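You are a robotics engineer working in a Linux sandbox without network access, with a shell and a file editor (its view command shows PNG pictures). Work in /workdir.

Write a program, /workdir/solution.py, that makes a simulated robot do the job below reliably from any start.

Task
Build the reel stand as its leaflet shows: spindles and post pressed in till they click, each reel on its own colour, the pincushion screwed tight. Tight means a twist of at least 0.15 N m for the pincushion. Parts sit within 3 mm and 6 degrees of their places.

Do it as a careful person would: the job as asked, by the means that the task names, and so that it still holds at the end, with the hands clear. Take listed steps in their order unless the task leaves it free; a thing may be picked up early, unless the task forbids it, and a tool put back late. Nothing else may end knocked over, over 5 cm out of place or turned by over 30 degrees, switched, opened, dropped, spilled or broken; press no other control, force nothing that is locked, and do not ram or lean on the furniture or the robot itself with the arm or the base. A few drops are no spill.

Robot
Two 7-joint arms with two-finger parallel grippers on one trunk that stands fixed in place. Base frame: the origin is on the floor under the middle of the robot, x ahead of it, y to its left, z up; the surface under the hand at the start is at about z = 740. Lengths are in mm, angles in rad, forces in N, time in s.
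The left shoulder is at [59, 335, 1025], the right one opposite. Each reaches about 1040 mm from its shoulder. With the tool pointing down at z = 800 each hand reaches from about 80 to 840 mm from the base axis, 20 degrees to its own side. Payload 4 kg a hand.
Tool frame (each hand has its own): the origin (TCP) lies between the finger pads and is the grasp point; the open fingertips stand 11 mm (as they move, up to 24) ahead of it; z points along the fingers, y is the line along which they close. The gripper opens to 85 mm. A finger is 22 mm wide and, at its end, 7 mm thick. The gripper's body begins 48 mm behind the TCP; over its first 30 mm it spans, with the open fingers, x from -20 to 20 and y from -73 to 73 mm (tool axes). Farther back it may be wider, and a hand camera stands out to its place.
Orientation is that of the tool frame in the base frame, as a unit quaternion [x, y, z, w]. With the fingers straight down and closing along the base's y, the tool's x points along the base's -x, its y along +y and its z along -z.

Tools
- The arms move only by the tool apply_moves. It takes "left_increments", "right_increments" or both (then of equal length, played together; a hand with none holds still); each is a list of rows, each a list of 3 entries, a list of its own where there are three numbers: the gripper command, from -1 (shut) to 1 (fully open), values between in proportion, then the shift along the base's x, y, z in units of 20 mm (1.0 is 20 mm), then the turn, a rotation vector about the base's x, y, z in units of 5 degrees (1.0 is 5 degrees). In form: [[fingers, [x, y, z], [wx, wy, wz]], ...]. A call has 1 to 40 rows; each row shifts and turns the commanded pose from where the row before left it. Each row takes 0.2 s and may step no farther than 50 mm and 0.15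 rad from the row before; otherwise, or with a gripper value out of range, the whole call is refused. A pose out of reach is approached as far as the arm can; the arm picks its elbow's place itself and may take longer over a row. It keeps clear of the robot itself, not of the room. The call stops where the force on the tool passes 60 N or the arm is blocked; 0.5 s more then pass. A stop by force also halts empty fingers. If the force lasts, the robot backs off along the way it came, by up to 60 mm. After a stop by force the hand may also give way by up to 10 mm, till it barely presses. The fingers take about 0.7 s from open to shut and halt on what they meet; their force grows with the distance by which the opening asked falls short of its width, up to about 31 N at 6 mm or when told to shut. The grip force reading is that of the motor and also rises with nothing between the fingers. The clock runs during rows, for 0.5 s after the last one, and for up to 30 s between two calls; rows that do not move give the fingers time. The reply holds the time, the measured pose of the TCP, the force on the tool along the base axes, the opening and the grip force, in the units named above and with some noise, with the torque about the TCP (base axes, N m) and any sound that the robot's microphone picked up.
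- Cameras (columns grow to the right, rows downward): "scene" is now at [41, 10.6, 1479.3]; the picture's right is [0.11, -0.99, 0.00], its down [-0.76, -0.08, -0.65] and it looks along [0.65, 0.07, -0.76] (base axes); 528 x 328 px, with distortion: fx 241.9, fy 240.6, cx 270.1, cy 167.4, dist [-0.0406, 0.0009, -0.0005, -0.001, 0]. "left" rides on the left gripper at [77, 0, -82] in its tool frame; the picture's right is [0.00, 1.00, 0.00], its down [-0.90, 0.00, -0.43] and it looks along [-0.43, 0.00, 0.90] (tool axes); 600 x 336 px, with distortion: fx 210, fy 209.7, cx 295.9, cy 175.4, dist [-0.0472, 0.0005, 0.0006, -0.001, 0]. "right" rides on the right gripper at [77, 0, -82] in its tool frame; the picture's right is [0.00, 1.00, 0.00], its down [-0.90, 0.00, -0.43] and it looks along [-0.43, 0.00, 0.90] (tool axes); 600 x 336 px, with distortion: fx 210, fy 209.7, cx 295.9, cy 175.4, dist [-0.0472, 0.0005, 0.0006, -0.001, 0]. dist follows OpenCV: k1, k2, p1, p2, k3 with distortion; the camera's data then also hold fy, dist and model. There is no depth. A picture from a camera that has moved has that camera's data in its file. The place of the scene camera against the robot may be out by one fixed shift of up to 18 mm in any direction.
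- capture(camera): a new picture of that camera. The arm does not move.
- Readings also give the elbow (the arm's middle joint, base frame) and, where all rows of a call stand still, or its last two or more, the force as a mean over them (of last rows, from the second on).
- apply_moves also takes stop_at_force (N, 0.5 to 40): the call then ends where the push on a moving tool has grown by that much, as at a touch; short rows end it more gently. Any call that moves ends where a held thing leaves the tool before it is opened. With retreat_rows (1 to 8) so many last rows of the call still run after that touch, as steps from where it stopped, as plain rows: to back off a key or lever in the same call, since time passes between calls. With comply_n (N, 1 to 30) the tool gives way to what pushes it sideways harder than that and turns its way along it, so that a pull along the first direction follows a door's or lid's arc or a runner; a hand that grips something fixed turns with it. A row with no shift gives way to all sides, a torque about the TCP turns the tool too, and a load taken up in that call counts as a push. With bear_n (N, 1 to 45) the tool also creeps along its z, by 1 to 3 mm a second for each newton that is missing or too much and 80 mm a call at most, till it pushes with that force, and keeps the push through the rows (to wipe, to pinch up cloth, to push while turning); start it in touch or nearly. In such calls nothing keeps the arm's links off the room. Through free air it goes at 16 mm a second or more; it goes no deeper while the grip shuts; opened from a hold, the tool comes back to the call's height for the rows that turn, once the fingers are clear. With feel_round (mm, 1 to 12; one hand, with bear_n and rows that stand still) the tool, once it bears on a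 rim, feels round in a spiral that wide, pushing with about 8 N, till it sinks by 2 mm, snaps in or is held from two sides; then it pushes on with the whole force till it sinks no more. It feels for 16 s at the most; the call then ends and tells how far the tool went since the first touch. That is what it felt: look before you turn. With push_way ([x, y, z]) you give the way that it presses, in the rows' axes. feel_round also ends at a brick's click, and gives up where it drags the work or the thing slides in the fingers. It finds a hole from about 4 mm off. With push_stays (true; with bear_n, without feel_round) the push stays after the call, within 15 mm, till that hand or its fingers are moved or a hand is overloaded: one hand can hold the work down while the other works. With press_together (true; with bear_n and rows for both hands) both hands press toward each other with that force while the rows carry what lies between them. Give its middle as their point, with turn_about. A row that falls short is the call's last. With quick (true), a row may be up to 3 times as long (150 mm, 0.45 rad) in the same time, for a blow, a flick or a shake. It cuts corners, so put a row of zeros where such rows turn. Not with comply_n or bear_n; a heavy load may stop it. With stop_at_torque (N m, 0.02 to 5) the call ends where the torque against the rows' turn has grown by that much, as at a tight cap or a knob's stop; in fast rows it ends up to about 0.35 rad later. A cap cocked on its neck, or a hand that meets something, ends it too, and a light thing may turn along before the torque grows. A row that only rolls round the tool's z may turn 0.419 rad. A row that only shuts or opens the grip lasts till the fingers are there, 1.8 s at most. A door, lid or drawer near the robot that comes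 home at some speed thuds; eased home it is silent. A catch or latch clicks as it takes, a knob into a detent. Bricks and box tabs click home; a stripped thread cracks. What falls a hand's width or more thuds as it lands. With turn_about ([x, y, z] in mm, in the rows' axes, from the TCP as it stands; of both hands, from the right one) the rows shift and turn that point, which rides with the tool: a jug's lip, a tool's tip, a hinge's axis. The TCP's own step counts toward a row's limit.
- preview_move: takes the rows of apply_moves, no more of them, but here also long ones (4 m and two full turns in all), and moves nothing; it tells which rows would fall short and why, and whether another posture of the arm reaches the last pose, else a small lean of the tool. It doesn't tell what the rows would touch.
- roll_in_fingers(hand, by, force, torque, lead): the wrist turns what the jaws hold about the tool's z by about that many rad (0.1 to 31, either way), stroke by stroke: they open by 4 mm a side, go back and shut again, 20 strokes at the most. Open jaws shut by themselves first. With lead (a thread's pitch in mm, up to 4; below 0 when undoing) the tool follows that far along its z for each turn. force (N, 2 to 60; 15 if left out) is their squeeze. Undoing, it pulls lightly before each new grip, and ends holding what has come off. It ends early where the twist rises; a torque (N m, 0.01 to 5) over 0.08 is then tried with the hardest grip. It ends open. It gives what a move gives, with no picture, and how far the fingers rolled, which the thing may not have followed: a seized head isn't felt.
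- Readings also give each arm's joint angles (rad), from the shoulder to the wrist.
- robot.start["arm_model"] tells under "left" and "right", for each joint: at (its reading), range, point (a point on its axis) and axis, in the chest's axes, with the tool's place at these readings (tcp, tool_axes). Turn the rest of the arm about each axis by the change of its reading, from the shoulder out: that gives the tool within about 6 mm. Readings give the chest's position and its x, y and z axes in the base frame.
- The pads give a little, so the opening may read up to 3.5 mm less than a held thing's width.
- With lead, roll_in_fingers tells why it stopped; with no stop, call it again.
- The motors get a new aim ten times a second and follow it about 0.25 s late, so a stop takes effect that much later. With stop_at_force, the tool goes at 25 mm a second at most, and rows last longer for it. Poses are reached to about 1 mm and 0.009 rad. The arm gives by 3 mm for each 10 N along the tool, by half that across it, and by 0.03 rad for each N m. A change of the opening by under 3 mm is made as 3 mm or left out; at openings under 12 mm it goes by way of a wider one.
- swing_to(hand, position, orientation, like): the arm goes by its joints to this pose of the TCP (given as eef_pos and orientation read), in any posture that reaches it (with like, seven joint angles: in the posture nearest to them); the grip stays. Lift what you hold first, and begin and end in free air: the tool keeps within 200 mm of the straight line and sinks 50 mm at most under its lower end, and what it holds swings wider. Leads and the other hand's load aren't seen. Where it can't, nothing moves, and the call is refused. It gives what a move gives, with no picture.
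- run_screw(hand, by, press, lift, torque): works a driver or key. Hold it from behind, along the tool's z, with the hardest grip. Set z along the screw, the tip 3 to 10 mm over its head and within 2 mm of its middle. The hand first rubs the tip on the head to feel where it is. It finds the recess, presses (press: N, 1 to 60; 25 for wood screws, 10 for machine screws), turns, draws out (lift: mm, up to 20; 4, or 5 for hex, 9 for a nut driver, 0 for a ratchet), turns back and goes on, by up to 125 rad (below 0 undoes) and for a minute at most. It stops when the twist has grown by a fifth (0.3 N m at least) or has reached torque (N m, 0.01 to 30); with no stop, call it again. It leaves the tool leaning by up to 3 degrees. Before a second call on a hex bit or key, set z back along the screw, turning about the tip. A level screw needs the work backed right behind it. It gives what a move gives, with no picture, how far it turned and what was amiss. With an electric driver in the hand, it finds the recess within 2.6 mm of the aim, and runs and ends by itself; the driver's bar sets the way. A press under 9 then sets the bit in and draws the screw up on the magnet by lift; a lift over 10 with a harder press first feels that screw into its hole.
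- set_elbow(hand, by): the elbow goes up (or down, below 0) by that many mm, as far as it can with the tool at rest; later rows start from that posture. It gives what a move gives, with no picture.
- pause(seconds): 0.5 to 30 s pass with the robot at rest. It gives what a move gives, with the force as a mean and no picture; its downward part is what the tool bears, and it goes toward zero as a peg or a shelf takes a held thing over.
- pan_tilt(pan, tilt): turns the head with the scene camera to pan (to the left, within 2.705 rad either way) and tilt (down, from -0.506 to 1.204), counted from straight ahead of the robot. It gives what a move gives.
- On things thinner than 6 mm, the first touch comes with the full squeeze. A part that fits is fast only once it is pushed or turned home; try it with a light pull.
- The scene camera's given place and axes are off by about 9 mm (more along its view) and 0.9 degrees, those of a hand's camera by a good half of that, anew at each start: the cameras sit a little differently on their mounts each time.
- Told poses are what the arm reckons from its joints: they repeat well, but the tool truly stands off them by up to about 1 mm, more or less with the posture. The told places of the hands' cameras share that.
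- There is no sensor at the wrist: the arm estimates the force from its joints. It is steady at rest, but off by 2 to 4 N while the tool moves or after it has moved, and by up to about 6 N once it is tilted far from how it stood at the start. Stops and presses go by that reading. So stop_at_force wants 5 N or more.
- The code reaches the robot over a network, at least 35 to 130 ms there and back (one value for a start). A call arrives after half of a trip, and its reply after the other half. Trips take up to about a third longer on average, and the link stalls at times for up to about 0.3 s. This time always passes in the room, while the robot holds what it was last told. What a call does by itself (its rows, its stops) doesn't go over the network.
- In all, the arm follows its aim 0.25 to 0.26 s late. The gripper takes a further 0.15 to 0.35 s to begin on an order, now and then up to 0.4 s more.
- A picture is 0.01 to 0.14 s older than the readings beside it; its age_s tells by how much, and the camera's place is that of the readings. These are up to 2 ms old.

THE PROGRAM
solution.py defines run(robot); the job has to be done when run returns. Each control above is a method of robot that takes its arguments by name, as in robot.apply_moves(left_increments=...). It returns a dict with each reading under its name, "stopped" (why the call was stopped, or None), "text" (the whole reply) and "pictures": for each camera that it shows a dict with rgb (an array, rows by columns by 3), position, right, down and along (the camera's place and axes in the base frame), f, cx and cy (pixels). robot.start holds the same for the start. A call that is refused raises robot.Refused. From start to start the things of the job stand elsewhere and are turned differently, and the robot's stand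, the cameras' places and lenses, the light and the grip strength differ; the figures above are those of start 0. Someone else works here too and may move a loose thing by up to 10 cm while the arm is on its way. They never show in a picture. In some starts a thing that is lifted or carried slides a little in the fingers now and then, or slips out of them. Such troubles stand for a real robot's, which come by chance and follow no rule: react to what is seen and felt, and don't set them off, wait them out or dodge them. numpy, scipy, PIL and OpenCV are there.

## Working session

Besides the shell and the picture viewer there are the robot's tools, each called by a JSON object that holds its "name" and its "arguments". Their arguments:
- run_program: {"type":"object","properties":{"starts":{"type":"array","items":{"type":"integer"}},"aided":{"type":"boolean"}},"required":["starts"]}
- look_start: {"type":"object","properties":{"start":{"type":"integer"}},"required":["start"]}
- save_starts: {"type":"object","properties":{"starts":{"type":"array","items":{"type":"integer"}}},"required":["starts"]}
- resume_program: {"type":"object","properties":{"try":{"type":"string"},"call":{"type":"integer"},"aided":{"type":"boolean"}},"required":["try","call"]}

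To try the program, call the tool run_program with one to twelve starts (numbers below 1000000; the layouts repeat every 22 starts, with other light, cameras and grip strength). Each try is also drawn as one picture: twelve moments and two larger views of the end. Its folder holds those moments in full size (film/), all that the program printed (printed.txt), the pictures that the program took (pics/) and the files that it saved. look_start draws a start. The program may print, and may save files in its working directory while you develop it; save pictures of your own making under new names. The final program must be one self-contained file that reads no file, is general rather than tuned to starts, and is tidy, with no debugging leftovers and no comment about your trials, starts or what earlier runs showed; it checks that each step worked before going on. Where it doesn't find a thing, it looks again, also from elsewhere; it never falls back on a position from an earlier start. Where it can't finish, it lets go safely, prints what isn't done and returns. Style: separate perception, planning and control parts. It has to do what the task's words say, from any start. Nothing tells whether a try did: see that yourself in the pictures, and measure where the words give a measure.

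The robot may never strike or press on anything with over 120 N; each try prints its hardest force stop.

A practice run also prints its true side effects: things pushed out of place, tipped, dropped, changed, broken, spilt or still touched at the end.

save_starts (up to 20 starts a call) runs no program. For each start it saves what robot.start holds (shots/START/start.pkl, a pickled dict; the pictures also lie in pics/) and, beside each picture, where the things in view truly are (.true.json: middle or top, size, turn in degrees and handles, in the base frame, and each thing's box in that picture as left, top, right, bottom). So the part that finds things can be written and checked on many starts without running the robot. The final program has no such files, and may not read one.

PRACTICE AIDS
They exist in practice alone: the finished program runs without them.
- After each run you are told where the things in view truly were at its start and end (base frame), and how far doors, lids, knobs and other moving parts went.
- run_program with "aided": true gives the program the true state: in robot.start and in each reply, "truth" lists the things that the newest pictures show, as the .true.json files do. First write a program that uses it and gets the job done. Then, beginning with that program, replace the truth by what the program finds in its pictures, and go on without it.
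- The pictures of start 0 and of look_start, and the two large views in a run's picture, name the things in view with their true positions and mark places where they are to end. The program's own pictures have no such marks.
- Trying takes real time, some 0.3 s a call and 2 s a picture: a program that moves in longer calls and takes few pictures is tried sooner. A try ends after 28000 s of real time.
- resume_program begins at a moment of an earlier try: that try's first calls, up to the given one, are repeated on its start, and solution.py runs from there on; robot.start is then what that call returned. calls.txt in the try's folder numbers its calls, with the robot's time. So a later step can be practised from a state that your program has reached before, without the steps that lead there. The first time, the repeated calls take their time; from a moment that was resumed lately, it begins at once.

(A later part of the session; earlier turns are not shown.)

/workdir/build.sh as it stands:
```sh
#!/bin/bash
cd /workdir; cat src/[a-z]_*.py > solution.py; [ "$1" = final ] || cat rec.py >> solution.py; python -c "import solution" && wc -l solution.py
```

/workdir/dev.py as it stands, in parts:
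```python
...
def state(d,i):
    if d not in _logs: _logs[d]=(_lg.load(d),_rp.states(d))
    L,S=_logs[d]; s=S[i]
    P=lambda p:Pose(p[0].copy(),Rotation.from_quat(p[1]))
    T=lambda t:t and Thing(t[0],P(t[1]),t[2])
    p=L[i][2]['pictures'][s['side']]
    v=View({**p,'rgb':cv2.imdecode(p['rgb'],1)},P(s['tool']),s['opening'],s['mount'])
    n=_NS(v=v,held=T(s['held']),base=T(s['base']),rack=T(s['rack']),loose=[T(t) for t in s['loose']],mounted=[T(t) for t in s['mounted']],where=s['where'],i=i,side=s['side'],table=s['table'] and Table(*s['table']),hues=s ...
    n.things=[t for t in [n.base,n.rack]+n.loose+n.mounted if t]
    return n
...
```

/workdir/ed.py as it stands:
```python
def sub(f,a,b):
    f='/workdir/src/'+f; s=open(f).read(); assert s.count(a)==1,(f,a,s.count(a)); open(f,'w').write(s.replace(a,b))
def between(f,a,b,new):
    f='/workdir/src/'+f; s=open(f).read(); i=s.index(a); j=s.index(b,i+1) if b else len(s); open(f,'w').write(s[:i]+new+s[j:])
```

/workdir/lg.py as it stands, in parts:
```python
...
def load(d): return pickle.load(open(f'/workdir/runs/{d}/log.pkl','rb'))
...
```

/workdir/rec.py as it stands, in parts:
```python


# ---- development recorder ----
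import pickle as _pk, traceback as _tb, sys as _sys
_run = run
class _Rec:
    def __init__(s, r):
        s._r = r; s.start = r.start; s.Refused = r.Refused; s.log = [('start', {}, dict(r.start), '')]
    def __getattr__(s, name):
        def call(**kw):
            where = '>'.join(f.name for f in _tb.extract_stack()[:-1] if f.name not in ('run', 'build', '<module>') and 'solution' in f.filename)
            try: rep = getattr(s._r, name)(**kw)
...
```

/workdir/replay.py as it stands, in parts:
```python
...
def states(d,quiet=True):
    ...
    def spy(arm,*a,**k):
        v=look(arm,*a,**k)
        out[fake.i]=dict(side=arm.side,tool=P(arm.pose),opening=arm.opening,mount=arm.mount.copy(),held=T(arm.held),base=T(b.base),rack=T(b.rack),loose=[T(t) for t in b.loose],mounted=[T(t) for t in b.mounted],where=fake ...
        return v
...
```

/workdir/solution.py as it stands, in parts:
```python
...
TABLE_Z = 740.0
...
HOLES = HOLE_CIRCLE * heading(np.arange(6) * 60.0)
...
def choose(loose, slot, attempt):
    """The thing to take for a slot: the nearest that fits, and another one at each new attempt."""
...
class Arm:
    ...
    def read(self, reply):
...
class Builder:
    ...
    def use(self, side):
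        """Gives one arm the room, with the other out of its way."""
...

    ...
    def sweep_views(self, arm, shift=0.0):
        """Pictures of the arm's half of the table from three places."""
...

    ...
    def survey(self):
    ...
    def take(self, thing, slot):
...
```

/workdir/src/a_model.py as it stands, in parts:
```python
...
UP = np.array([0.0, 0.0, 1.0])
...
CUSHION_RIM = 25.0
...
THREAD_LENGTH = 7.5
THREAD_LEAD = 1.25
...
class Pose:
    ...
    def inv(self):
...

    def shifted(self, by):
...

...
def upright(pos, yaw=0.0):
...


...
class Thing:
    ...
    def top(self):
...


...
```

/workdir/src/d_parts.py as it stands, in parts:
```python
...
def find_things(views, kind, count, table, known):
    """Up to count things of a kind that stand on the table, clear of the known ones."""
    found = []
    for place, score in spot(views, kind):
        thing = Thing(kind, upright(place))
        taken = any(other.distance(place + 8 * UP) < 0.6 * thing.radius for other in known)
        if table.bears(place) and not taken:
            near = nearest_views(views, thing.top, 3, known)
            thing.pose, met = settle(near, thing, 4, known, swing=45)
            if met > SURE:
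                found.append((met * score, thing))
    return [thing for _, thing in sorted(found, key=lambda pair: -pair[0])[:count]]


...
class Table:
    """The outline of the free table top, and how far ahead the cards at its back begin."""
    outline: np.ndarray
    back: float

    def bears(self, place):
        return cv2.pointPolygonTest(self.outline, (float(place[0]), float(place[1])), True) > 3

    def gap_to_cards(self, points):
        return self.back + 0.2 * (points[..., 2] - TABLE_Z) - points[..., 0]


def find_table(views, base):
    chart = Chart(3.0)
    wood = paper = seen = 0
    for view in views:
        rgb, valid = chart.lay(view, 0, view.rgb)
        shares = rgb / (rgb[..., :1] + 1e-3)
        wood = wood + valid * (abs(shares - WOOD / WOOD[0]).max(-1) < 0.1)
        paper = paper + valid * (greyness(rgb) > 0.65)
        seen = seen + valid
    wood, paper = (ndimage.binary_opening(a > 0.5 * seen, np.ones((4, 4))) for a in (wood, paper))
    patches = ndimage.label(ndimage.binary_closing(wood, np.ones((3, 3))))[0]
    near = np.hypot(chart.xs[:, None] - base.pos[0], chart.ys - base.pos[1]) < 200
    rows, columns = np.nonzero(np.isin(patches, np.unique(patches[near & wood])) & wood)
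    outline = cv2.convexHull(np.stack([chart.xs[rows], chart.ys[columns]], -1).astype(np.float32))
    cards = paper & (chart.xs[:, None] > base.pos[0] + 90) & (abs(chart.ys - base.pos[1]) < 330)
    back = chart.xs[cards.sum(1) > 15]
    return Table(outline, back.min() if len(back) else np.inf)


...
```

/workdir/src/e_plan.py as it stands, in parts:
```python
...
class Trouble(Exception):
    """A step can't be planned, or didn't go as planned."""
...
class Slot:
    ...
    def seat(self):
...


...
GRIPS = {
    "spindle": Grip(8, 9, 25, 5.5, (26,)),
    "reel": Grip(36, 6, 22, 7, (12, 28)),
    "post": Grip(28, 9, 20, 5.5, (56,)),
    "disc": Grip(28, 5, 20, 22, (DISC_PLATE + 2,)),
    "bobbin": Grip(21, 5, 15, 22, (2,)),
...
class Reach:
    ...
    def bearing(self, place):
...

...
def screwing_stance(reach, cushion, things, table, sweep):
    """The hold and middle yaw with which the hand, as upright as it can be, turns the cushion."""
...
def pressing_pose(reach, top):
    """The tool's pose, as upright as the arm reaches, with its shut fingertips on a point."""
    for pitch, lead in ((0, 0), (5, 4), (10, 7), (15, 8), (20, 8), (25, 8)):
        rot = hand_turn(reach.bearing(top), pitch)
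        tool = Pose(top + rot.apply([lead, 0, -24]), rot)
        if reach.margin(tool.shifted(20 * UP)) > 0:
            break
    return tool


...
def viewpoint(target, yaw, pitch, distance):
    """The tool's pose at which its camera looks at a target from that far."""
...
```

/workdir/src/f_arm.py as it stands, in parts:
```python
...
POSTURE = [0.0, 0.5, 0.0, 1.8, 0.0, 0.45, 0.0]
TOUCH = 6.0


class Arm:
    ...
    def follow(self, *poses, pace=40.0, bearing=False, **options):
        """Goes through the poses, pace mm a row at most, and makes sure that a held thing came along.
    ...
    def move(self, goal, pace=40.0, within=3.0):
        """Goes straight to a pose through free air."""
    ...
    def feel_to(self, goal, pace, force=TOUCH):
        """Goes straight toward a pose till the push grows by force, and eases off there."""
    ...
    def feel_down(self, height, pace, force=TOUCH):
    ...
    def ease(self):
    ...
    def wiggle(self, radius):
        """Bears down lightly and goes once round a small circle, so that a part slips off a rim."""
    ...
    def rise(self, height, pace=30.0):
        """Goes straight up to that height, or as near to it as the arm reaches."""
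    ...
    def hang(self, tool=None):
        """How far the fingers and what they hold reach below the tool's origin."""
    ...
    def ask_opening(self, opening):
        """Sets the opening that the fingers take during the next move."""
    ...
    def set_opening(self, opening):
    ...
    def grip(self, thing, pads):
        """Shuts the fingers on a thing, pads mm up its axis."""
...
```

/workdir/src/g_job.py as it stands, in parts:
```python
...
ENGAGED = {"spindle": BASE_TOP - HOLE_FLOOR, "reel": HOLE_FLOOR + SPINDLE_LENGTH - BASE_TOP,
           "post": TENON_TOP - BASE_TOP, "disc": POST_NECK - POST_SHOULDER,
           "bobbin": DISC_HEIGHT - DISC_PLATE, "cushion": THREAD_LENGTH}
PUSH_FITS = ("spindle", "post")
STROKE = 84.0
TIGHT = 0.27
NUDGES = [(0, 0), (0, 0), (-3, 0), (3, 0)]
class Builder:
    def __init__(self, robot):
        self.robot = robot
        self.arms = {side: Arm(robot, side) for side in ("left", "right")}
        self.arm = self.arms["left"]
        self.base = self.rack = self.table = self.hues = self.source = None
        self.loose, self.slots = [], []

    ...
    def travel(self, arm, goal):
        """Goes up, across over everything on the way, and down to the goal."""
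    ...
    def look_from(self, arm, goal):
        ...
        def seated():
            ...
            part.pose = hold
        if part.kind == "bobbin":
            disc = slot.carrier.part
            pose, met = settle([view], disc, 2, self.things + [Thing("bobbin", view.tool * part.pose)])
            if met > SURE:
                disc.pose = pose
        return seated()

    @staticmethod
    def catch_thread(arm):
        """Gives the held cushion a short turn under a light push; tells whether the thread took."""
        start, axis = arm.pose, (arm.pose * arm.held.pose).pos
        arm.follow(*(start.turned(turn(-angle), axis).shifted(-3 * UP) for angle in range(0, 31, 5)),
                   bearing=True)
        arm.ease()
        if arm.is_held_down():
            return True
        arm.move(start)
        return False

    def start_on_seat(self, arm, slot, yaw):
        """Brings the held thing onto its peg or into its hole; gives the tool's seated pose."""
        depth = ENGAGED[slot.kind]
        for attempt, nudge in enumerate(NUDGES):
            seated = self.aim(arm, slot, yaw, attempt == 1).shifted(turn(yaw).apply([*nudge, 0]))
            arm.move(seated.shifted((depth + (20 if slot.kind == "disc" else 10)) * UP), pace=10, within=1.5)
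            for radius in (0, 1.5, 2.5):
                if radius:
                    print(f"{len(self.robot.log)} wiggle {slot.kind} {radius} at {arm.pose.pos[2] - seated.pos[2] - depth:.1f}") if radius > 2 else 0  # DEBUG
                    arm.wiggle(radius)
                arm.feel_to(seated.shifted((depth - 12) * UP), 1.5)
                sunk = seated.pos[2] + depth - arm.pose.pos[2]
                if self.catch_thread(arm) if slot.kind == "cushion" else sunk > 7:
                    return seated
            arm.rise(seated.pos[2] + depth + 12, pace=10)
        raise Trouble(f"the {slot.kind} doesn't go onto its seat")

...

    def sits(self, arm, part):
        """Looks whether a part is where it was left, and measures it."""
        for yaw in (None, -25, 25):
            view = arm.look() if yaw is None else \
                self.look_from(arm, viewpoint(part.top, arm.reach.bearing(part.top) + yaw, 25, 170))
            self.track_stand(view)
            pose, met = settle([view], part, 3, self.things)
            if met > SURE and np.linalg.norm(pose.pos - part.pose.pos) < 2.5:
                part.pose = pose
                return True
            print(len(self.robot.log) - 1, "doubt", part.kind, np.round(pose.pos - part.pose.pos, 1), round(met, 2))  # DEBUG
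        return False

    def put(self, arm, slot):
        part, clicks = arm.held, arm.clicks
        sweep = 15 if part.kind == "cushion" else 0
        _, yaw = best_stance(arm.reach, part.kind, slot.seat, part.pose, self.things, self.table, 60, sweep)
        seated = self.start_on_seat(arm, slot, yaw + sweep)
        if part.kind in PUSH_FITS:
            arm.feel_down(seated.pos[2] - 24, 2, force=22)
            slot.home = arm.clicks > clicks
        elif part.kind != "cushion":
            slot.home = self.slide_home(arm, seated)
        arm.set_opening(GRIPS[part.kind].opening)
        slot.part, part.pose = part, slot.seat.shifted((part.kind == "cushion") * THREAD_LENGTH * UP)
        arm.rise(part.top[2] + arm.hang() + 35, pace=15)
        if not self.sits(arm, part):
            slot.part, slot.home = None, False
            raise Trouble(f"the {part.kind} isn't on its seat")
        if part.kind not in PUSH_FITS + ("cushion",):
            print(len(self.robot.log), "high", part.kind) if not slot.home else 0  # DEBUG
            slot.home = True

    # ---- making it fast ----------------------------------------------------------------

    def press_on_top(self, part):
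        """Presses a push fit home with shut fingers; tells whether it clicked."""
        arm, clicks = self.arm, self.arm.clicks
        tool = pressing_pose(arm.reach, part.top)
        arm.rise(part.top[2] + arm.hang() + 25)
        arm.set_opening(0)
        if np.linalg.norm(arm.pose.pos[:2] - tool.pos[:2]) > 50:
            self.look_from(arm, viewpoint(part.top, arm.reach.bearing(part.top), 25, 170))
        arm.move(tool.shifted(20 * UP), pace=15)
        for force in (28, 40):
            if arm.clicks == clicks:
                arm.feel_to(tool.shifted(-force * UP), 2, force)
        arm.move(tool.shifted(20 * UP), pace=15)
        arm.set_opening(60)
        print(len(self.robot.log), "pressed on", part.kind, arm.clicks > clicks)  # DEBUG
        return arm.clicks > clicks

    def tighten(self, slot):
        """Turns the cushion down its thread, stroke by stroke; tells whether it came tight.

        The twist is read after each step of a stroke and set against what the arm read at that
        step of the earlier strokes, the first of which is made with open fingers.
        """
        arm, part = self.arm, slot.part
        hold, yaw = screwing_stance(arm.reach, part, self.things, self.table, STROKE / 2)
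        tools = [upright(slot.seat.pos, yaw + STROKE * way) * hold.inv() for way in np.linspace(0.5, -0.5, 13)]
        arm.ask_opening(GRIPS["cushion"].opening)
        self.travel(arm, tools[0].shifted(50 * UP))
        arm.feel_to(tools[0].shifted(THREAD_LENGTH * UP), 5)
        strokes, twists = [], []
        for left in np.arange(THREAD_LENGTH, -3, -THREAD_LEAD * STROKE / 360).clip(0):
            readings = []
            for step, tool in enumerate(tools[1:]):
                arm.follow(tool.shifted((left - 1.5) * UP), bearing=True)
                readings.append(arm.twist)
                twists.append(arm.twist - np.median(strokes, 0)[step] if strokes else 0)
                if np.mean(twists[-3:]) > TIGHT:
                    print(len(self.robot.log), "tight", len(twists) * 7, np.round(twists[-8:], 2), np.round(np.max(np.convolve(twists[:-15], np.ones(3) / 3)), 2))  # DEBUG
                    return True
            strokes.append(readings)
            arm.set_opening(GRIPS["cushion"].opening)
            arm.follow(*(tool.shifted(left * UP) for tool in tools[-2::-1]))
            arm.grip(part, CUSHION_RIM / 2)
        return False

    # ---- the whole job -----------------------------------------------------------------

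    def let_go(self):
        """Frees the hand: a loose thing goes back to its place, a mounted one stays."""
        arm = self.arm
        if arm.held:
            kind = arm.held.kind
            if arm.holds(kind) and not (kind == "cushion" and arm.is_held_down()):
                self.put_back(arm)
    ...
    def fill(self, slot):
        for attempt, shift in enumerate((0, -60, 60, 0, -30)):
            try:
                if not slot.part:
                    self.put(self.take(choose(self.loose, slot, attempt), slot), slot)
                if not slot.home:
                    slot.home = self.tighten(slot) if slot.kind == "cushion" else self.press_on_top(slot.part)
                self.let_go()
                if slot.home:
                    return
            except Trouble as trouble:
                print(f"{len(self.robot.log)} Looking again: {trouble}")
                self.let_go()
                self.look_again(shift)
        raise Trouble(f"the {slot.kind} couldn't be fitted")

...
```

```bash
cd /workdir && cat > /tmp/e.py <<'E'
from ed import *
f='d_parts.py'
between(f,'''    """The outline of the free table top''','    def gap_to_cards','''    """Two opposite corners of the table top, and how far ahead the cards at its back begin."""
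    low: np.ndarray
    high: np.ndarray
    back: float

    def inset(self, place):
        """How far a place lies inside the table's edges."""
        return min(*(place[:2] - self.low), *(self.high - place[:2]))

''')
between(f,'    outline = cv2.convexHull(np.stack([chart.xs[rows]','    cards = paper','''    top = np.stack([chart.xs[rows], chart.ys[columns]], -1)
''')
sub(f,'return Table(outline, back','return Table(top.min(0), top.max(0), back')
sub(f,'if table.bears(place) and not taken:','if table.inset(place) > -25 and not taken:')
sub(f,'found.append((met * score, thing))','found.append((met * score * (1 if table.inset(place) > -8 else 0.5), thing))')
sub('e_plan.py','''    for pitch, lead in ((0, 0), (5, 4), (10, 7), (15, 8), (20, 8), (25, 8)):
''','''    for pitch in range(0, 31, 5):
''')
sub('e_plan.py','rot.apply([lead, 0, -24])','rot.apply([pitch / 8, 0, -24])')
f='g_job.py'
sub(f,'PUSH_FITS = ("spindle", "post")','PUSH_FITS = {"spindle": (18, 30), "post": (22,)}')
sub(f,'TIGHT = 0.27','TIGHT = 0.3')
sub(f,'self.loose, self.slots = [], []','self.loose, self.slots, self.twists = [], [], []')
sub(f,'''        depth = ENGAGED[slot.kind]
        for attempt''','''        depth, clicks = ENGAGED[slot.kind], arm.clicks
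        for attempt''')
sub(f,'''                sunk = seated.pos[2] + depth - arm.pose.pos[2]
                if self.catch_thread(arm) if slot.kind == "cushion" else sunk > 7:
''','''                inside = seated.pos[2] + depth - arm.pose.pos[2] > 7 or arm.clicks > clicks
                if self.catch_thread(arm) if slot.kind == "cushion" else inside:
''')
between(f,'        if part.kind in PUSH_FITS:\n            arm.feel_down','    # ---- making it fast','''        for force in PUSH_FITS.get(part.kind, ()):
            if arm.clicks == clicks:
                arm.feel_down(min(seated.pos[2], arm.pose.pos[2]) - force / SPRING, 2, force)
        if part.kind not in (*PUSH_FITS, "cushion"):
            self.slide_home(arm, seated)
            slot.home = True
        arm.set_opening(GRIPS[part.kind].opening)
        slot.part, part.pose = part, slot.seat.shifted((part.kind == "cushion") * THREAD_LENGTH * UP)
        arm.rise(part.top[2] + arm.hang() + 35, pace=15)
        if part.kind in PUSH_FITS:
            slot.home = arm.clicks > clicks
        if not self.sits(arm, part) and arm.clicks == clicks:
            slot.part, slot.home = None, False
            raise Trouble(f"the {part.kind} isn't on its seat")

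''')
between(f,'    @staticmethod\n    def slide_home','    def sits','''    @staticmethod
    def slide_home(arm, seated):
        """Lowers the held thing along its peg."""
        arm.feel_down(seated.pos[2] - 1, 4)
        if arm.pose.pos[2] - seated.pos[2] > 3:
            print("high", arm.held.kind, round(arm.pose.pos[2] - seated.pos[2], 1))  # DEBUG
            arm.wiggle(1.5)
            arm.feel_down(seated.pos[2] - 1, 4)

''')
between(f,'    def press_on_top','    # ---- the whole job','''    def press_on_top(self, part):
        """Presses a push fit home with shut fingers; tells whether it clicked."""
        arm, clicks = self.arm, self.arm.clicks
        tool = pressing_pose(arm.reach, part.top)
        arm.set_opening(0)
        if np.linalg.norm(arm.pose.pos[:2] - tool.pos[:2]) > 50:
            self.look_from(arm, viewpoint(part.top, arm.reach.bearing(part.top), 25, 170))
        arm.move(tool.shifted(20 * UP), pace=15)
        for force in (28, 42):
            if arm.clicks == clicks:
                arm.feel_to(tool.shifted(-(force / SPRING + 3) * UP), 2, force)
        arm.move(tool.shifted(35 * UP), pace=15)
        arm.set_opening(60)
        print(len(self.robot.log), "pressed on", part.kind, arm.clicks > clicks)  # DEBUG
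        self.sits(arm, part)
        return arm.clicks > clicks

    def tighten(self, slot):
        """Turns the cushion down its thread, stroke by stroke; tells whether it came tight.

        The hand bears down meanwhile, so that the stand doesn't turn along. The twist is read after
        each step of a stroke and set against what the arm has read while the cushion ran freely.
        """
        arm, part, twists = self.arm, slot.part, self.twists
        hold, yaw = screwing_stance(arm.reach, part, self.things, self.table, STROKE / 2)
        arm.ask_opening(GRIPS["cushion"].opening)

        def tools(push=0.0):
            left = max(THREAD_LENGTH - len(twists) * STEP / 360 * THREAD_LEAD, 0)
            return [upright(slot.seat.pos + (left - push / SPRING) * UP, yaw + STROKE / 2 - angle) * hold.inv()
                    for angle in np.arange(0, STROKE + 1, STEP)]

        self.travel(arm, tools()[0].shifted(45 * UP))
        arm.feel_to(tools()[0], 5)
        while len(twists) * STEP < 9 * 360:
            arm.grip(part, CUSHION_RIM / 2)
            first, *steps = tools(push=10)
            arm.follow(first, pace=5, bearing=True)
            for tool in steps:
                arm.follow(tool, bearing=True)
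                twists.append(arm.twist)
                if len(twists) * STEP > 4 * 360 and np.mean(twists[-2:]) - np.median(twists) > TIGHT:
                    print(len(self.robot.log), "tight", len(twists) * STEP, np.round(twists[-5:] - np.median(twists), 2), round(np.max(np.convolve(twists[:-6] - np.median(twists), [0.5, 0.5])), 2))  # DEBUG
                    arm.ease()
                    arm.set_opening(GRIPS["cushion"].opening)
                    return True
            arm.ease()
            arm.set_opening(GRIPS["cushion"].opening)
            arm.follow(*tools()[-2::-1])
        return False

''')
sub(f,'STROKE = 84.0\n','STEP = 14.0\nSTROKE = 6 * STEP\n')
sub('f_arm.py','TOUCH = 6.0\n','TOUCH = 6.0\nSPRING = 1.15\n')
sub(f,'''                self.let_go()
                if slot.home:''','''                if slot.home:''')
E
PYTHONPATH=. python /tmp/e.py && sed -i "s/table=b.table and (b.table.outline,b.table.back)/table=b.table and ((b.table.low,b.table.high,b.table.back) if hasattr(b.table,'low') else (b.table.outline[:,0].min(0),b.table.outline[:,0].max(0),b.table.back))/" replay.py && sed -i "s/table=s\['table'\] and Table(\*s\['table'\])/table=s['table'] and (Table(*s['table']) if len(s['table'])==3 else Table(s['table'][0][:,0].min(0),s['table'][0][:,0].max(0),s['table'][1]))/" dev.py && ./build.sh
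```

```text
1648 solution.py
```

{"name": "run_program", "arguments": {"starts": [10,11,12,13,14,15]}}

```text
start 10: the program ran to its end; ended at 531 s after 350 calls; force stops 0; side effects: none; picture: runs/024_start10/film.png
truly, at the start (base frame, mm): reel stand base middle [638.0, -46.0, 758.0], turned -86.0 degrees; red cotton reel middle [568.0, 412.0, 763.0], turned -68.0 degrees; orange cotton reel middle [539.0, 296.0, 763.0], turned -13.0 degrees; yellow cotton reel middle [778.0, 262.0, 763.0], turned -109.0 degrees; green cotton reel middle [709.0, 124.0, 763.0], turned -78.0 degrees; blue cotton reel middle [592.0, 117.0, 763.0], turned 175.0 degrees; purple cotton reel middle [776.0, 112.0, 763.0], turned -101.0 degrees; bobbin disc middle [622.0, -287.0, 752.0], turned 178.0 degrees; bobbin middle [777.0, -396.0, 746.0], turned 56.0 degrees; bobbin middle [716.0, -353.0, 746.0], turned 151.0 degrees; bobbin middle [639.0, -370.0, 746.0], turned 59.0 degrees; bobbin middle [710.0, -249.0, 746.0], turned -97.0 degrees; spindle middle [601.0, 346.0, 783.0], turned -91.0 degrees; spindle middle [641.0, 345.0, 783.0], turned -91.0 degrees; spindle middle [681.0, 344.0, 783.0], turned -91.0 degrees; spindle middle [721.0, 343.0, 783.0], turned -91.0 degrees
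truly, at the end (base frame, mm): reel stand base middle [639.0, -45.0, 758.0], turned -86.0 degrees; red cotton reel middle [568.0, 412.0, 763.0], turned -68.0 degrees; orange cotton reel middle [539.0, 296.0, 763.0], turned -13.0 degrees; yellow cotton reel middle [778.0, 262.0, 763.0], turned -109.0 degrees; green cotton reel middle [709.0, 124.0, 763.0], turned -78.0 degrees; blue cotton reel middle [592.0, 117.0, 763.0], turned 175.0 degrees; purple cotton reel middle [776.0, 112.0, 763.0], turned -101.0 degrees; bobbin disc middle [622.0, -287.0, 752.0], turned 178.0 degrees; bobbin middle [777.0, -396.0, 746.0], turned 56.0 degrees; bobbin middle [716.0, -353.0, 746.0], turned 151.0 degrees; bobbin middle [639.0, -370.0, 746.0], turned 59.0 degrees; bobbin middle [710.0, -249.0, 746.0], turned -97.0 degrees; spindle middle [846.0, 32.0, 744.0], turned -9.0 degrees; spindle middle [709.0, -79.0, 786.0], turned -125.0 degrees; spindle middle [704.0, -2.0, 786.0], turned -125.0 degrees; spindle middle [644.0, -123.0, 786.0], turned -130.0 degrees
37 Looking again: the spindle has left the fingers
77 Looking again: the spindle isn't where it was
108 spindle 0.79 [-1.   0.4 -5.2]
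110 gauged -3.4
124 Looking again: the spindle isn't where it was
163 Looking again: the spindle isn't where it was
203 Looking again: the spindle isn't where it was
244 Looking again: the spindle isn't where it was
269 Looking again: the spindle isn't where it was
287 Looking again: the spindle isn't where it was
310 Looking again: the spindle isn't where it was
332 Looking again: the spindle isn't where it was
Stopped: the spindle couldn't be fitted. Not done: 1 x spindle, 6 x reel, 1 x post, 1 x disc, 4 x bobbin, 1 x cushion

start 11: the program ran to its end; ended at 1007 s after 697 calls; force stops 0; side effects: none; picture: runs/024_start11/film.png
truly, at the start (base frame, mm): reel stand base middle [717.0, 83.0, 758.0], turned 180.0 degrees; red cotton reel middle [723.0, 371.0, 763.0], turned -155.0 degrees; orange cotton reel middle [533.0, 356.0, 763.0], turned 16.0 degrees; yellow cotton reel middle [601.0, 249.0, 763.0], turned -82.0 degrees; green cotton reel middle [568.0, 148.0, 763.0], turned 157.0 degrees; blue cotton reel middle [794.0, 513.0, 763.0], turned -129.0 degrees; purple cotton reel middle [702.0, 276.0, 763.0], turned -164.0 degrees; bobbin disc middle [634.0, -214.0, 752.0], turned 92.0 degrees; bobbin middle [588.0, -56.0, 746.0], turned 169.0 degrees; bobbin middle [822.0, -161.0, 746.0], turned 10.0 degrees; bobbin middle [632.0, -54.0, 746.0], turned 119.0 degrees; bobbin middle [778.0, -172.0, 746.0], turned -48.0 degrees; spindle middle [595.0, 450.0, 783.0], turned -90.0 degrees; spindle middle [635.0, 450.0, 783.0], turned -90.0 degrees; spindle middle [675.0, 450.0, 783.0], turned -90.0 degrees; spindle middle [715.0, 450.0, 783.0], turned -90.0 degrees
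truly, at the end (base frame, mm): reel stand base middle [717.0, 84.0, 758.0], turned -180.0 degrees; red cotton reel middle [757.0, 151.0, 785.0], turned -174.0 degrees; orange cotton reel middle [795.0, 84.0, 785.0], turned -5.0 degrees; yellow cotton reel middle [757.0, 16.0, 785.0], turned -98.0 degrees; green cotton reel middle [678.0, 16.0, 785.0], turned 150.0 degrees; blue cotton reel middle [639.0, 84.0, 785.0], turned -177.0 degrees; purple cotton reel middle [679.0, 151.0, 785.0], turned -175.0 degrees; bobbin disc middle [718.0, 84.0, 869.0], turned 90.0 degrees; bobbin middle [718.0, 122.0, 871.0], turned 148.0 degrees; bobbin middle [680.0, 84.0, 871.0], turned 21.0 degrees; bobbin middle [755.0, 84.0, 871.0], turned 133.0 degrees; bobbin middle [717.0, 46.0, 871.0], turned -1.0 degrees; spindle middle [795.0, 84.0, 786.0], turned -121.0 degrees; spindle middle [756.0, 152.0, 786.0], turned -119.0 degrees; spindle middle [756.0, 17.0, 786.0], turned -128.0 degrees; spindle middle [678.0, 152.0, 786.0], turned -117.0 degrees
289 Looking again: the bobbin isn't where it was
693 tight 2170.0 [-0.13 -0.03 -0.03  0.44  0.24] 0.24

start 12: the program ran to its end; ended at 962 s after 712 calls; force stops 0; side effects: none; picture: runs/024_start12/film.png
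truly, at the start (base frame, mm): reel stand base middle [713.0, -68.0, 758.0], turned -95.0 degrees; red cotton reel middle [637.0, 88.0, 763.0], turned -99.0 degrees; orange cotton reel middle [559.0, 4.0, 763.0], turned 135.0 degrees; yellow cotton reel middle [763.0, 370.0, 763.0], turned 58.0 degrees; green cotton reel middle [622.0, 236.0, 763.0], turned 60.0 degrees; blue cotton reel middle [593.0, 169.0, 763.0], turned -29.0 degrees; purple cotton reel middle [738.0, 115.0, 763.0], turned -14.0 degrees; bobbin disc middle [679.0, -274.0, 752.0], turned -22.0 degrees; bobbin middle [550.0, -266.0, 746.0], turned 107.0 degrees; bobbin middle [683.0, -417.0, 746.0], turned 122.0 degrees; bobbin middle [816.0, -327.0, 746.0], turned -160.0 degrees; bobbin middle [569.0, -351.0, 746.0], turned -55.0 degrees; spindle middle [595.0, 300.0, 783.0], turned -90.0 degrees; spindle middle [635.0, 300.0, 783.0], turned -90.0 degrees; spindle middle [675.0, 300.0, 783.0], turned -90.0 degrees; spindle middle [715.0, 300.0, 783.0], turned -90.0 degrees
truly, at the end (base frame, mm): reel stand base middle [716.0, -67.0, 758.0], turned -95.0 degrees; red cotton reel middle [653.0, -22.0, 785.0], turned -107.0 degrees; orange cotton reel middle [723.0, 10.0, 785.0], turned 141.0 degrees; yellow cotton reel middle [787.0, -35.0, 785.0], turned 28.0 degrees; green cotton reel middle [781.0, -111.0, 785.0], turned 47.0 degrees; blue cotton reel middle [710.0, -145.0, 785.0], turned -49.0 degrees; purple cotton reel middle [645.0, -100.0, 785.0], turned -34.0 degrees; bobbin disc middle [716.0, -67.0, 869.0], turned -5.0 degrees; bobbin middle [754.0, -69.0, 871.0], turned 118.0 degrees; bobbin middle [714.0, -105.0, 871.0], turned -172.0 degrees; bobbin middle [679.0, -64.0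, 871.0], turned -138.0 degrees; bobbin middle [719.0, -29.0, 871.0], turned 11.0 degrees; spindle middle [787.0, -34.0, 786.0], turned -109.0 degrees; spindle middle [780.0, -112.0, 786.0], turned -117.0 degrees; spindle middle [723.0, 11.0, 786.0], turned -111.0 degrees; spindle middle [709.0, -144.0, 786.0], turned -111.0 degrees
96 spindle 0.96 [ -2.1  -0.8 -11.9]
98 gauged -0.6
100 spindle 0.92 [ -2.   -0.5 -10.9]
282 pressed on post True
335 bobbin 0.49 [-0.   1.7  0.1]
385 Looking again: the cushion isn't where it was
708 tight 2156.0 [-0.1  -0.1  -0.02  0.34  0.74] 0.13

start 13: the program ran to its end; ended at 975 s after 700 calls; force stops 0; side effects: none; picture: runs/024_start13/film.png
truly, at the start (base frame, mm): reel stand base middle [701.0, 84.0, 758.0], turned -89.0 degrees; red cotton reel middle [587.0, 291.0, 763.0], turned -6.0 degrees; orange cotton reel middle [582.0, -88.0, 763.0], turned -25.0 degrees; yellow cotton reel middle [734.0, 307.0, 763.0], turned -62.0 degrees; green cotton reel middle [709.0, 231.0, 763.0], turned -176.0 degrees; blue cotton reel middle [666.0, 291.0, 763.0], turned -110.0 degrees; purple cotton reel middle [803.0, 242.0, 763.0], turned -113.0 degrees; bobbin disc middle [606.0, -228.0, 752.0], turned -69.0 degrees; bobbin middle [678.0, -106.0, 746.0], turned -44.0 degrees; bobbin middle [576.0, -325.0, 746.0], turned -164.0 degrees; bobbin middle [692.0, -54.0, 746.0], turned 94.0 degrees; bobbin middle [766.0, -186.0, 746.0], turned -154.0 degrees; spindle middle [557.0, 444.0, 783.0], turned -97.0 degrees; spindle middle [597.0, 439.0, 783.0], turned -97.0 degrees; spindle middle [636.0, 435.0, 783.0], turned -97.0 degrees; spindle middle [676.0, 430.0, 783.0], turned -97.0 degrees
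truly, at the end (base frame, mm): reel stand base middle [702.0, 83.0, 758.0], turned -90.0 degrees; red cotton reel middle [635.0, 122.0, 785.0], turned -23.0 degrees; orange cotton reel middle [702.0, 161.0, 785.0], turned -8.0 degrees; yellow cotton reel middle [770.0, 121.0, 785.0], turned -78.0 degrees; green cotton reel middle [769.0, 43.0, 785.0], turned 171.0 degrees; blue cotton reel middle [702.0, 5.0, 785.0], turned -134.0 degrees; purple cotton reel middle [635.0, 44.0, 785.0], turned -132.0 degrees; bobbin disc middle [702.0, 82.0, 869.0], turned -90.0 degrees; bobbin middle [702.0, 44.0, 871.0], turned -6.0 degrees; bobbin middle [740.0, 83.0, 871.0], turned -145.0 degrees; bobbin middle [703.0, 120.0, 871.0], turned 121.0 degrees; bobbin middle [665.0, 82.0, 871.0], turned -140.0 degrees; spindle middle [770.0, 44.0, 786.0], turned -132.0 degrees; spindle middle [770.0, 122.0, 786.0], turned -125.0 degrees; spindle middle [702.0, 5.0, 786.0], turned -135.0 degrees; spindle middle [702.0, 161.0, 786.0], turned -121.0 degrees
215 reel 0.92 [-4.9  0.2 -2.6]
221 wiggle reel 2.5 at -2.0
384 bobbin 0.72 [-1.3  0.1 -4.2]
697 tight 2156.0 [ 0.04 -0.02  0.06  0.42  0.54] 0.16

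start 14: the program ran to its end; ended at 949 s after 673 calls; force stops 0; side effects: none; picture: runs/024_start14/film.png
truly, at the start (base frame, mm): reel stand base middle [684.0, 26.0, 758.0], turned 174.0 degrees; red cotton reel middle [580.0, 187.0, 763.0], turned 131.0 degrees; orange cotton reel middle [712.0, 198.0, 763.0], turned -77.0 degrees; yellow cotton reel middle [718.0, 286.0, 763.0], turned 56.0 degrees; green cotton reel middle [655.0, 199.0, 763.0], turned -174.0 degrees; blue cotton reel middle [733.0, 408.0, 763.0], turned 7.0 degrees; purple cotton reel middle [628.0, 285.0, 763.0], turned -92.0 degrees; bobbin disc middle [634.0, -254.0, 752.0], turned 94.0 degrees; bobbin middle [839.0, -398.0, 746.0], turned 96.0 degrees; bobbin middle [647.0, -407.0, 746.0], turned 86.0 degrees; bobbin middle [597.0, -163.0, 746.0], turned 92.0 degrees; spindle middle [595.0, 350.0, 783.0], turned -90.0 degrees; spindle middle [635.0, 350.0, 783.0], turned -90.0 degrees; spindle middle [675.0, 350.0, 783.0], turned -90.0 degrees; spindle middle [715.0, 350.0, 783.0], turned -90.0 degrees; spindle middle [755.0, 350.0, 783.0], turned -90.0 degrees
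truly, at the end (base frame, mm): reel stand base middle [686.0, 26.0, 758.0], turned 174.0 degrees; red cotton reel middle [732.0, 88.0, 785.0], turned 124.0 degrees; orange cotton reel middle [762.0, 17.0, 785.0], turned -91.0 degrees; yellow cotton reel middle [717.0, -46.0, 785.0], turned 19.0 degrees; green cotton reel middle [640.0, -38.0, 785.0], turned 165.0 degrees; blue cotton reel middle [609.0, 35.0, 785.0], turned -70.0 degrees; purple cotton reel middle [655.0, 97.0, 785.0], turned -108.0 degrees; bobbin disc middle [686.0, 26.0, 869.0], turned 83.0 degrees; bobbin middle [682.0, -12.0, 871.0], turned -141.0 degrees; bobbin middle [649.0, 30.0, 871.0], turned 123.0 degrees; bobbin middle [691.0, 63.0, 871.0], turned 155.0 degrees; bobbin middle [723.0, 22.0, 871.0], turned 92.0 degrees; spindle middle [763.0, 17.0, 786.0], turned -116.0 degrees; spindle middle [732.0, 88.0, 786.0], turned -112.0 degrees; spindle middle [717.0, -46.0, 786.0], turned -122.0 degrees; spindle middle [654.0, 97.0, 786.0], turned -114.0 degrees
376 cushion 0.96 [-2.2 -0.2 -1.9]
669 tight 2156.0 [0.08 0.2  0.09 0.39 0.77] 0.16

start 15: the program ran to its end; ended at 913 s after 674 calls; force stops 0; side effects: none; picture: runs/024_start15/film.png
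truly, at the start (base frame, mm): reel stand base middle [687.0, -16.0, 758.0], turned -94.0 degrees; red cotton reel middle [775.0, 260.0, 763.0], turned -171.0 degrees; orange cotton reel middle [521.0, 18.0, 763.0], turned 59.0 degrees; yellow cotton reel middle [591.0, 404.0, 763.0], turned -141.0 degrees; green cotton reel middle [597.0, 160.0, 763.0], turned 26.0 degrees; blue cotton reel middle [728.0, 199.0, 763.0], turned 4.0 degrees; purple cotton reel middle [793.0, 187.0, 763.0], turned -115.0 degrees; bobbin disc middle [677.0, -224.0, 752.0], turned -163.0 degrees; bobbin middle [795.0, -335.0, 746.0], turned 9.0 degrees; bobbin middle [720.0, -339.0, 746.0], turned -70.0 degrees; bobbin middle [644.0, -352.0, 746.0], turned 2.0 degrees; bobbin middle [711.0, -392.0, 746.0], turned 94.0 degrees; spindle middle [577.0, 321.0, 783.0], turned -90.0 degrees; spindle middle [617.0, 321.0, 783.0], turned -90.0 degrees; spindle middle [657.0, 320.0, 783.0], turned -90.0 degrees; spindle middle [697.0, 320.0, 783.0], turned -90.0 degrees
truly, at the end (base frame, mm): reel stand base middle [686.0, -13.0, 758.0], turned -93.0 degrees; red cotton reel middle [621.0, 29.0, 785.0], turned -164.0 degrees; orange cotton reel middle [691.0, 64.0, 785.0], turned 72.0 degrees; yellow cotton reel middle [756.0, 23.0, 785.0], turned -172.0 degrees; green cotton reel middle [753.0, -55.0, 785.0], turned 16.0 degrees; blue cotton reel middle [683.0, -91.0, 785.0], turned -18.0 degrees; purple cotton reel middle [617.0, -49.0, 785.0], turned -138.0 degrees; bobbin disc middle [687.0, -13.0, 869.0], turned 177.0 degrees; bobbin middle [649.0, -11.0, 871.0], turned 40.0 degrees; bobbin middle [684.0, -51.0, 871.0], turned -7.0 degrees; bobbin middle [724.0, -16.0, 871.0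], turned 28.0 degrees; spindle middle [756.0, 22.0, 786.0], turned -112.0 degrees; spindle middle [752.0, -56.0, 786.0], turned -108.0 degrees; spindle middle [691.0, 65.0, 786.0], turned -111.0 degrees; spindle middle [682.0, -91.0, 786.0], turned -123.0 degrees; spindle middle [621.0, 29.0, 786.0], turned -115.0 degrees
357 bobbin 0.84 [-2.2  0.2 -2.6]
671 tight 2142.0 [0.02 0.12 0.1  0.33 0.46] 0.18
```

```bash
cd /workdir; cat > tt.py <<'E'
import lg,sys,numpy as np
np.set_printoptions(precision=2,suppress=True,linewidth=200)
for d in sys.argv[1:]:
    L=lg.load(d); T=[]
    for i,(n,kw,r,w) in enumerate(L):
        if w.endswith('tighten>follow'):
            s='right' if 'right_increments' in kw else 'left'
            rows=kw[s+'_increments']
            if len(rows)==2 and abs(rows[0][2][2])>0.8: T.append(r[s+'_torque'][2])
    T=np.array(T); m=np.median(T); N=T[:-5]-m
    print(d,len(T),f'med {m:.2f} sd',[np.convolve(N,np.ones(k)/k,'valid').std().round(3) for k in(1,2,3)],'max',[np.convolve(N,np.ones(k)/k,'valid').max().round(2) for k in(1,2,3)],'by step',np.median(N[:len(N)//6*6].reshape(-1,6),0))
E
python tt.py 024_start1{1,2,3,4,5} | sed 's/np.float64//g'; python lg.py 024_start10 32 42 | cut -c1-150; python -c "
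import lg; L=lg.load('024_start10'); print(L[36][2]['text'][:300])"; (python replay.py 024_start10 & python replay.py 024_start12; wait)
```

```text
024_start11 155 med -0.09 sd [(0.125), (0.084), (0.067)] max [(0.41), (0.24), (0.17)] by step [-0.07 -0.07 -0.02  0.04  0.    0.06]
024_start12 154 med 0.07 sd [(0.066), (0.043), (0.033)] max [(0.23), (0.13), (0.1)] by step [-0.01 -0.03  0.01  0.    0.03  0.03]
024_start13 154 med 0.11 sd [(0.093), (0.07), (0.056)] max [(0.22), (0.16), (0.12)] by step [-0.08 -0.04 -0.02  0.03  0.06  0.06]
024_start14 154 med -0.08 sd [(0.072), (0.053), (0.044)] max [(0.18), (0.16), (0.13)] by step [ 0.07  0.04  0.   -0.01  0.   -0.03]
024_start15 153 med -0.07 sd [(0.09), (0.065), (0.052)] max [(0.19), (0.18), (0.14)] by step [ 0.03 -0.    0.01  0.01 -0.03 -0.07]
32 capture left take>confirm>look
33 t62 l 1  p599.2,345.8,798.0 y1 F-0.8,-1.7,-1.6 w8.1   take>grip>set_opening
34 t63 l 3  p599.7,345.3,824.7 y1 F0.7,-1.7,-1.5 w8.1   take>rise>move
35 t64 l 3  p600.1,346.2,896.6 y1 F-1.1,-1.5,-1.1 w8.1   put>start_on_seat>aim>travel>rise>move
36 t66 l 11  p670.2,30.6,896.8 y-24 F-0.1,-1.7,0.4 w0.0 STOP thud put>start_on_seat>aim>travel>move
37 t68 l 1  p670.3,31.0,897.0 y-24 F0.2,-3.8,-0.7 w25.9   let_go>set_opening
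38 t70 l 9  p609.5,350.1,985.4 y0 F-0.6,-1.5,-1.8 w25.9   look_again>sweep_views>look_from>travel>move
39 capture left look_again>sweep_views>look_from>look
40 t72 l 3  p711.2,319.4,984.2 y-0 F-0.3,-1.9,-1.0 w25.9   look_again>sweep_views>look_from>travel>move
41 t72 l 1  p709.6,319.5,985.3 y-0 F-0.3,-1.7,-0.6 w25.9   look_again>sweep_views>look_from>travel>move
t: 66.5
left_eef_pos: [670.2, 30.6, 896.8]
left_orientation: [0.956, -0.201, 0.211, 0.042]
left_ft_force: [-0.1, -1.7, 0.4]
left_torque: [0.29, 0.03, -0.06]
left_gripper_width: 0.0
left_grasp_force: 27.9
left_joint angles: [0.459, 0.728, -0.012, 1.382, 0.059, 0.599, -0.093]
left_elbow: [313.1, 211.0
replayed only 709 713
024_start12 95
replayed only 349 351
024_start10 104EXC the spindle couldn't be fitted
```

View /workdir/runs/024_start10/film.png

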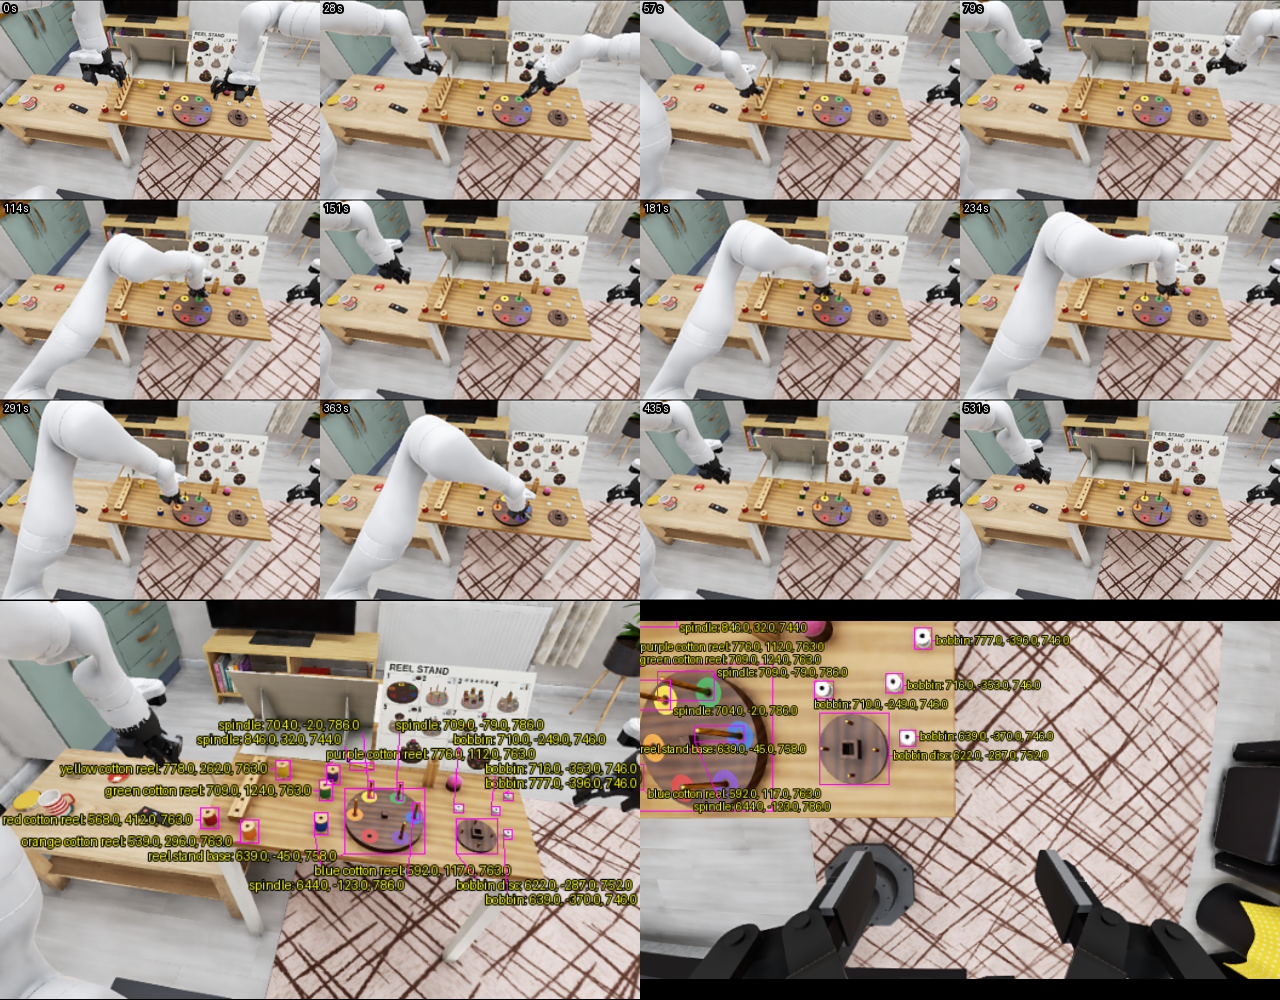

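```bash
cd /workdir && cat > x2.py <<'E'
def run(robot):
    b=Builder(robot); b.survey(); rng=np.random.default_rng(int(b.base.pose.pos[0]*10))
    n=0
    for k in [0,6,14,1,7,15,12,2,8,18,13]:
        slot=b.slots[k]
        try:
            thing=choose(b.loose,slot,0)
            seat=upright(b.base.pose(HOLES[slot.ring if k<12 else 0]*(k<12)+(22 if k<13 else 117)*UP),b.base.pose.yaw)
            class S: pass
            s=S(); s.seat=seat
            arm=b.take(thing,s)
            goal=upright(seat.pos,arm.reach.bearing(seat.pos))*arm.held.pose.inv()
            h=TABLE_Z+(83 if k<13 else 151)+16+arm.hang(); arm.rise(h)
            goal=goal.shifted((arm.pose.pos[2]-goal.pos[2])*UP)
            d=goal.pos-arm.pose.pos; N=int(np.ceil(np.linalg.norm(d)/40)); j=rng.integers(0,max(N-2,1))
            g=GRIPS[thing.kind]; op=(g.width+6)/42.5-1
            robot.apply_moves(**{arm.side+'_increments':[[-1 if i<j else op,(d/N/20).tolist(),[0,0,0]] for i in range(N)]})
            arm.read(robot.pause(seconds=4)); arm.aim=arm.pose; arm.ask_opening(g.width+10)
            print(thing.kind,'from',(thing.pose.pos[:2]+d[:2]*min(j+2,N)/N).round(),end='; ')
        except Trouble as t: print(t,end='; '); b.arm.set_opening(60)
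        n+=1
        if n in(3,7,11):
            seen={}
            for side in sorted(b.arms,key=lambda s:s!=b.arm.side): b.sweep_views(b.use(side),0)
            for e in robot.log[-40:]:
                if e[0]=='capture' and 'sweep' in e[3]:
                    for t in e[2]['truth']: seen[(t['name'],round(t['centre'][0]/8),round(t['centre'][1]/8))]=t
            print('\n ',[(t['name'][:9],*map(int,t['centre']),t['tilt']) for t in seen.values() if t['tilt']>5 or 'bobbin' in t['name'] and n>3 and t['centre'][2]>753])
E
./build.sh final; cat x2.py rec.py >> solution.py
```

```text
1623 solution.py
```

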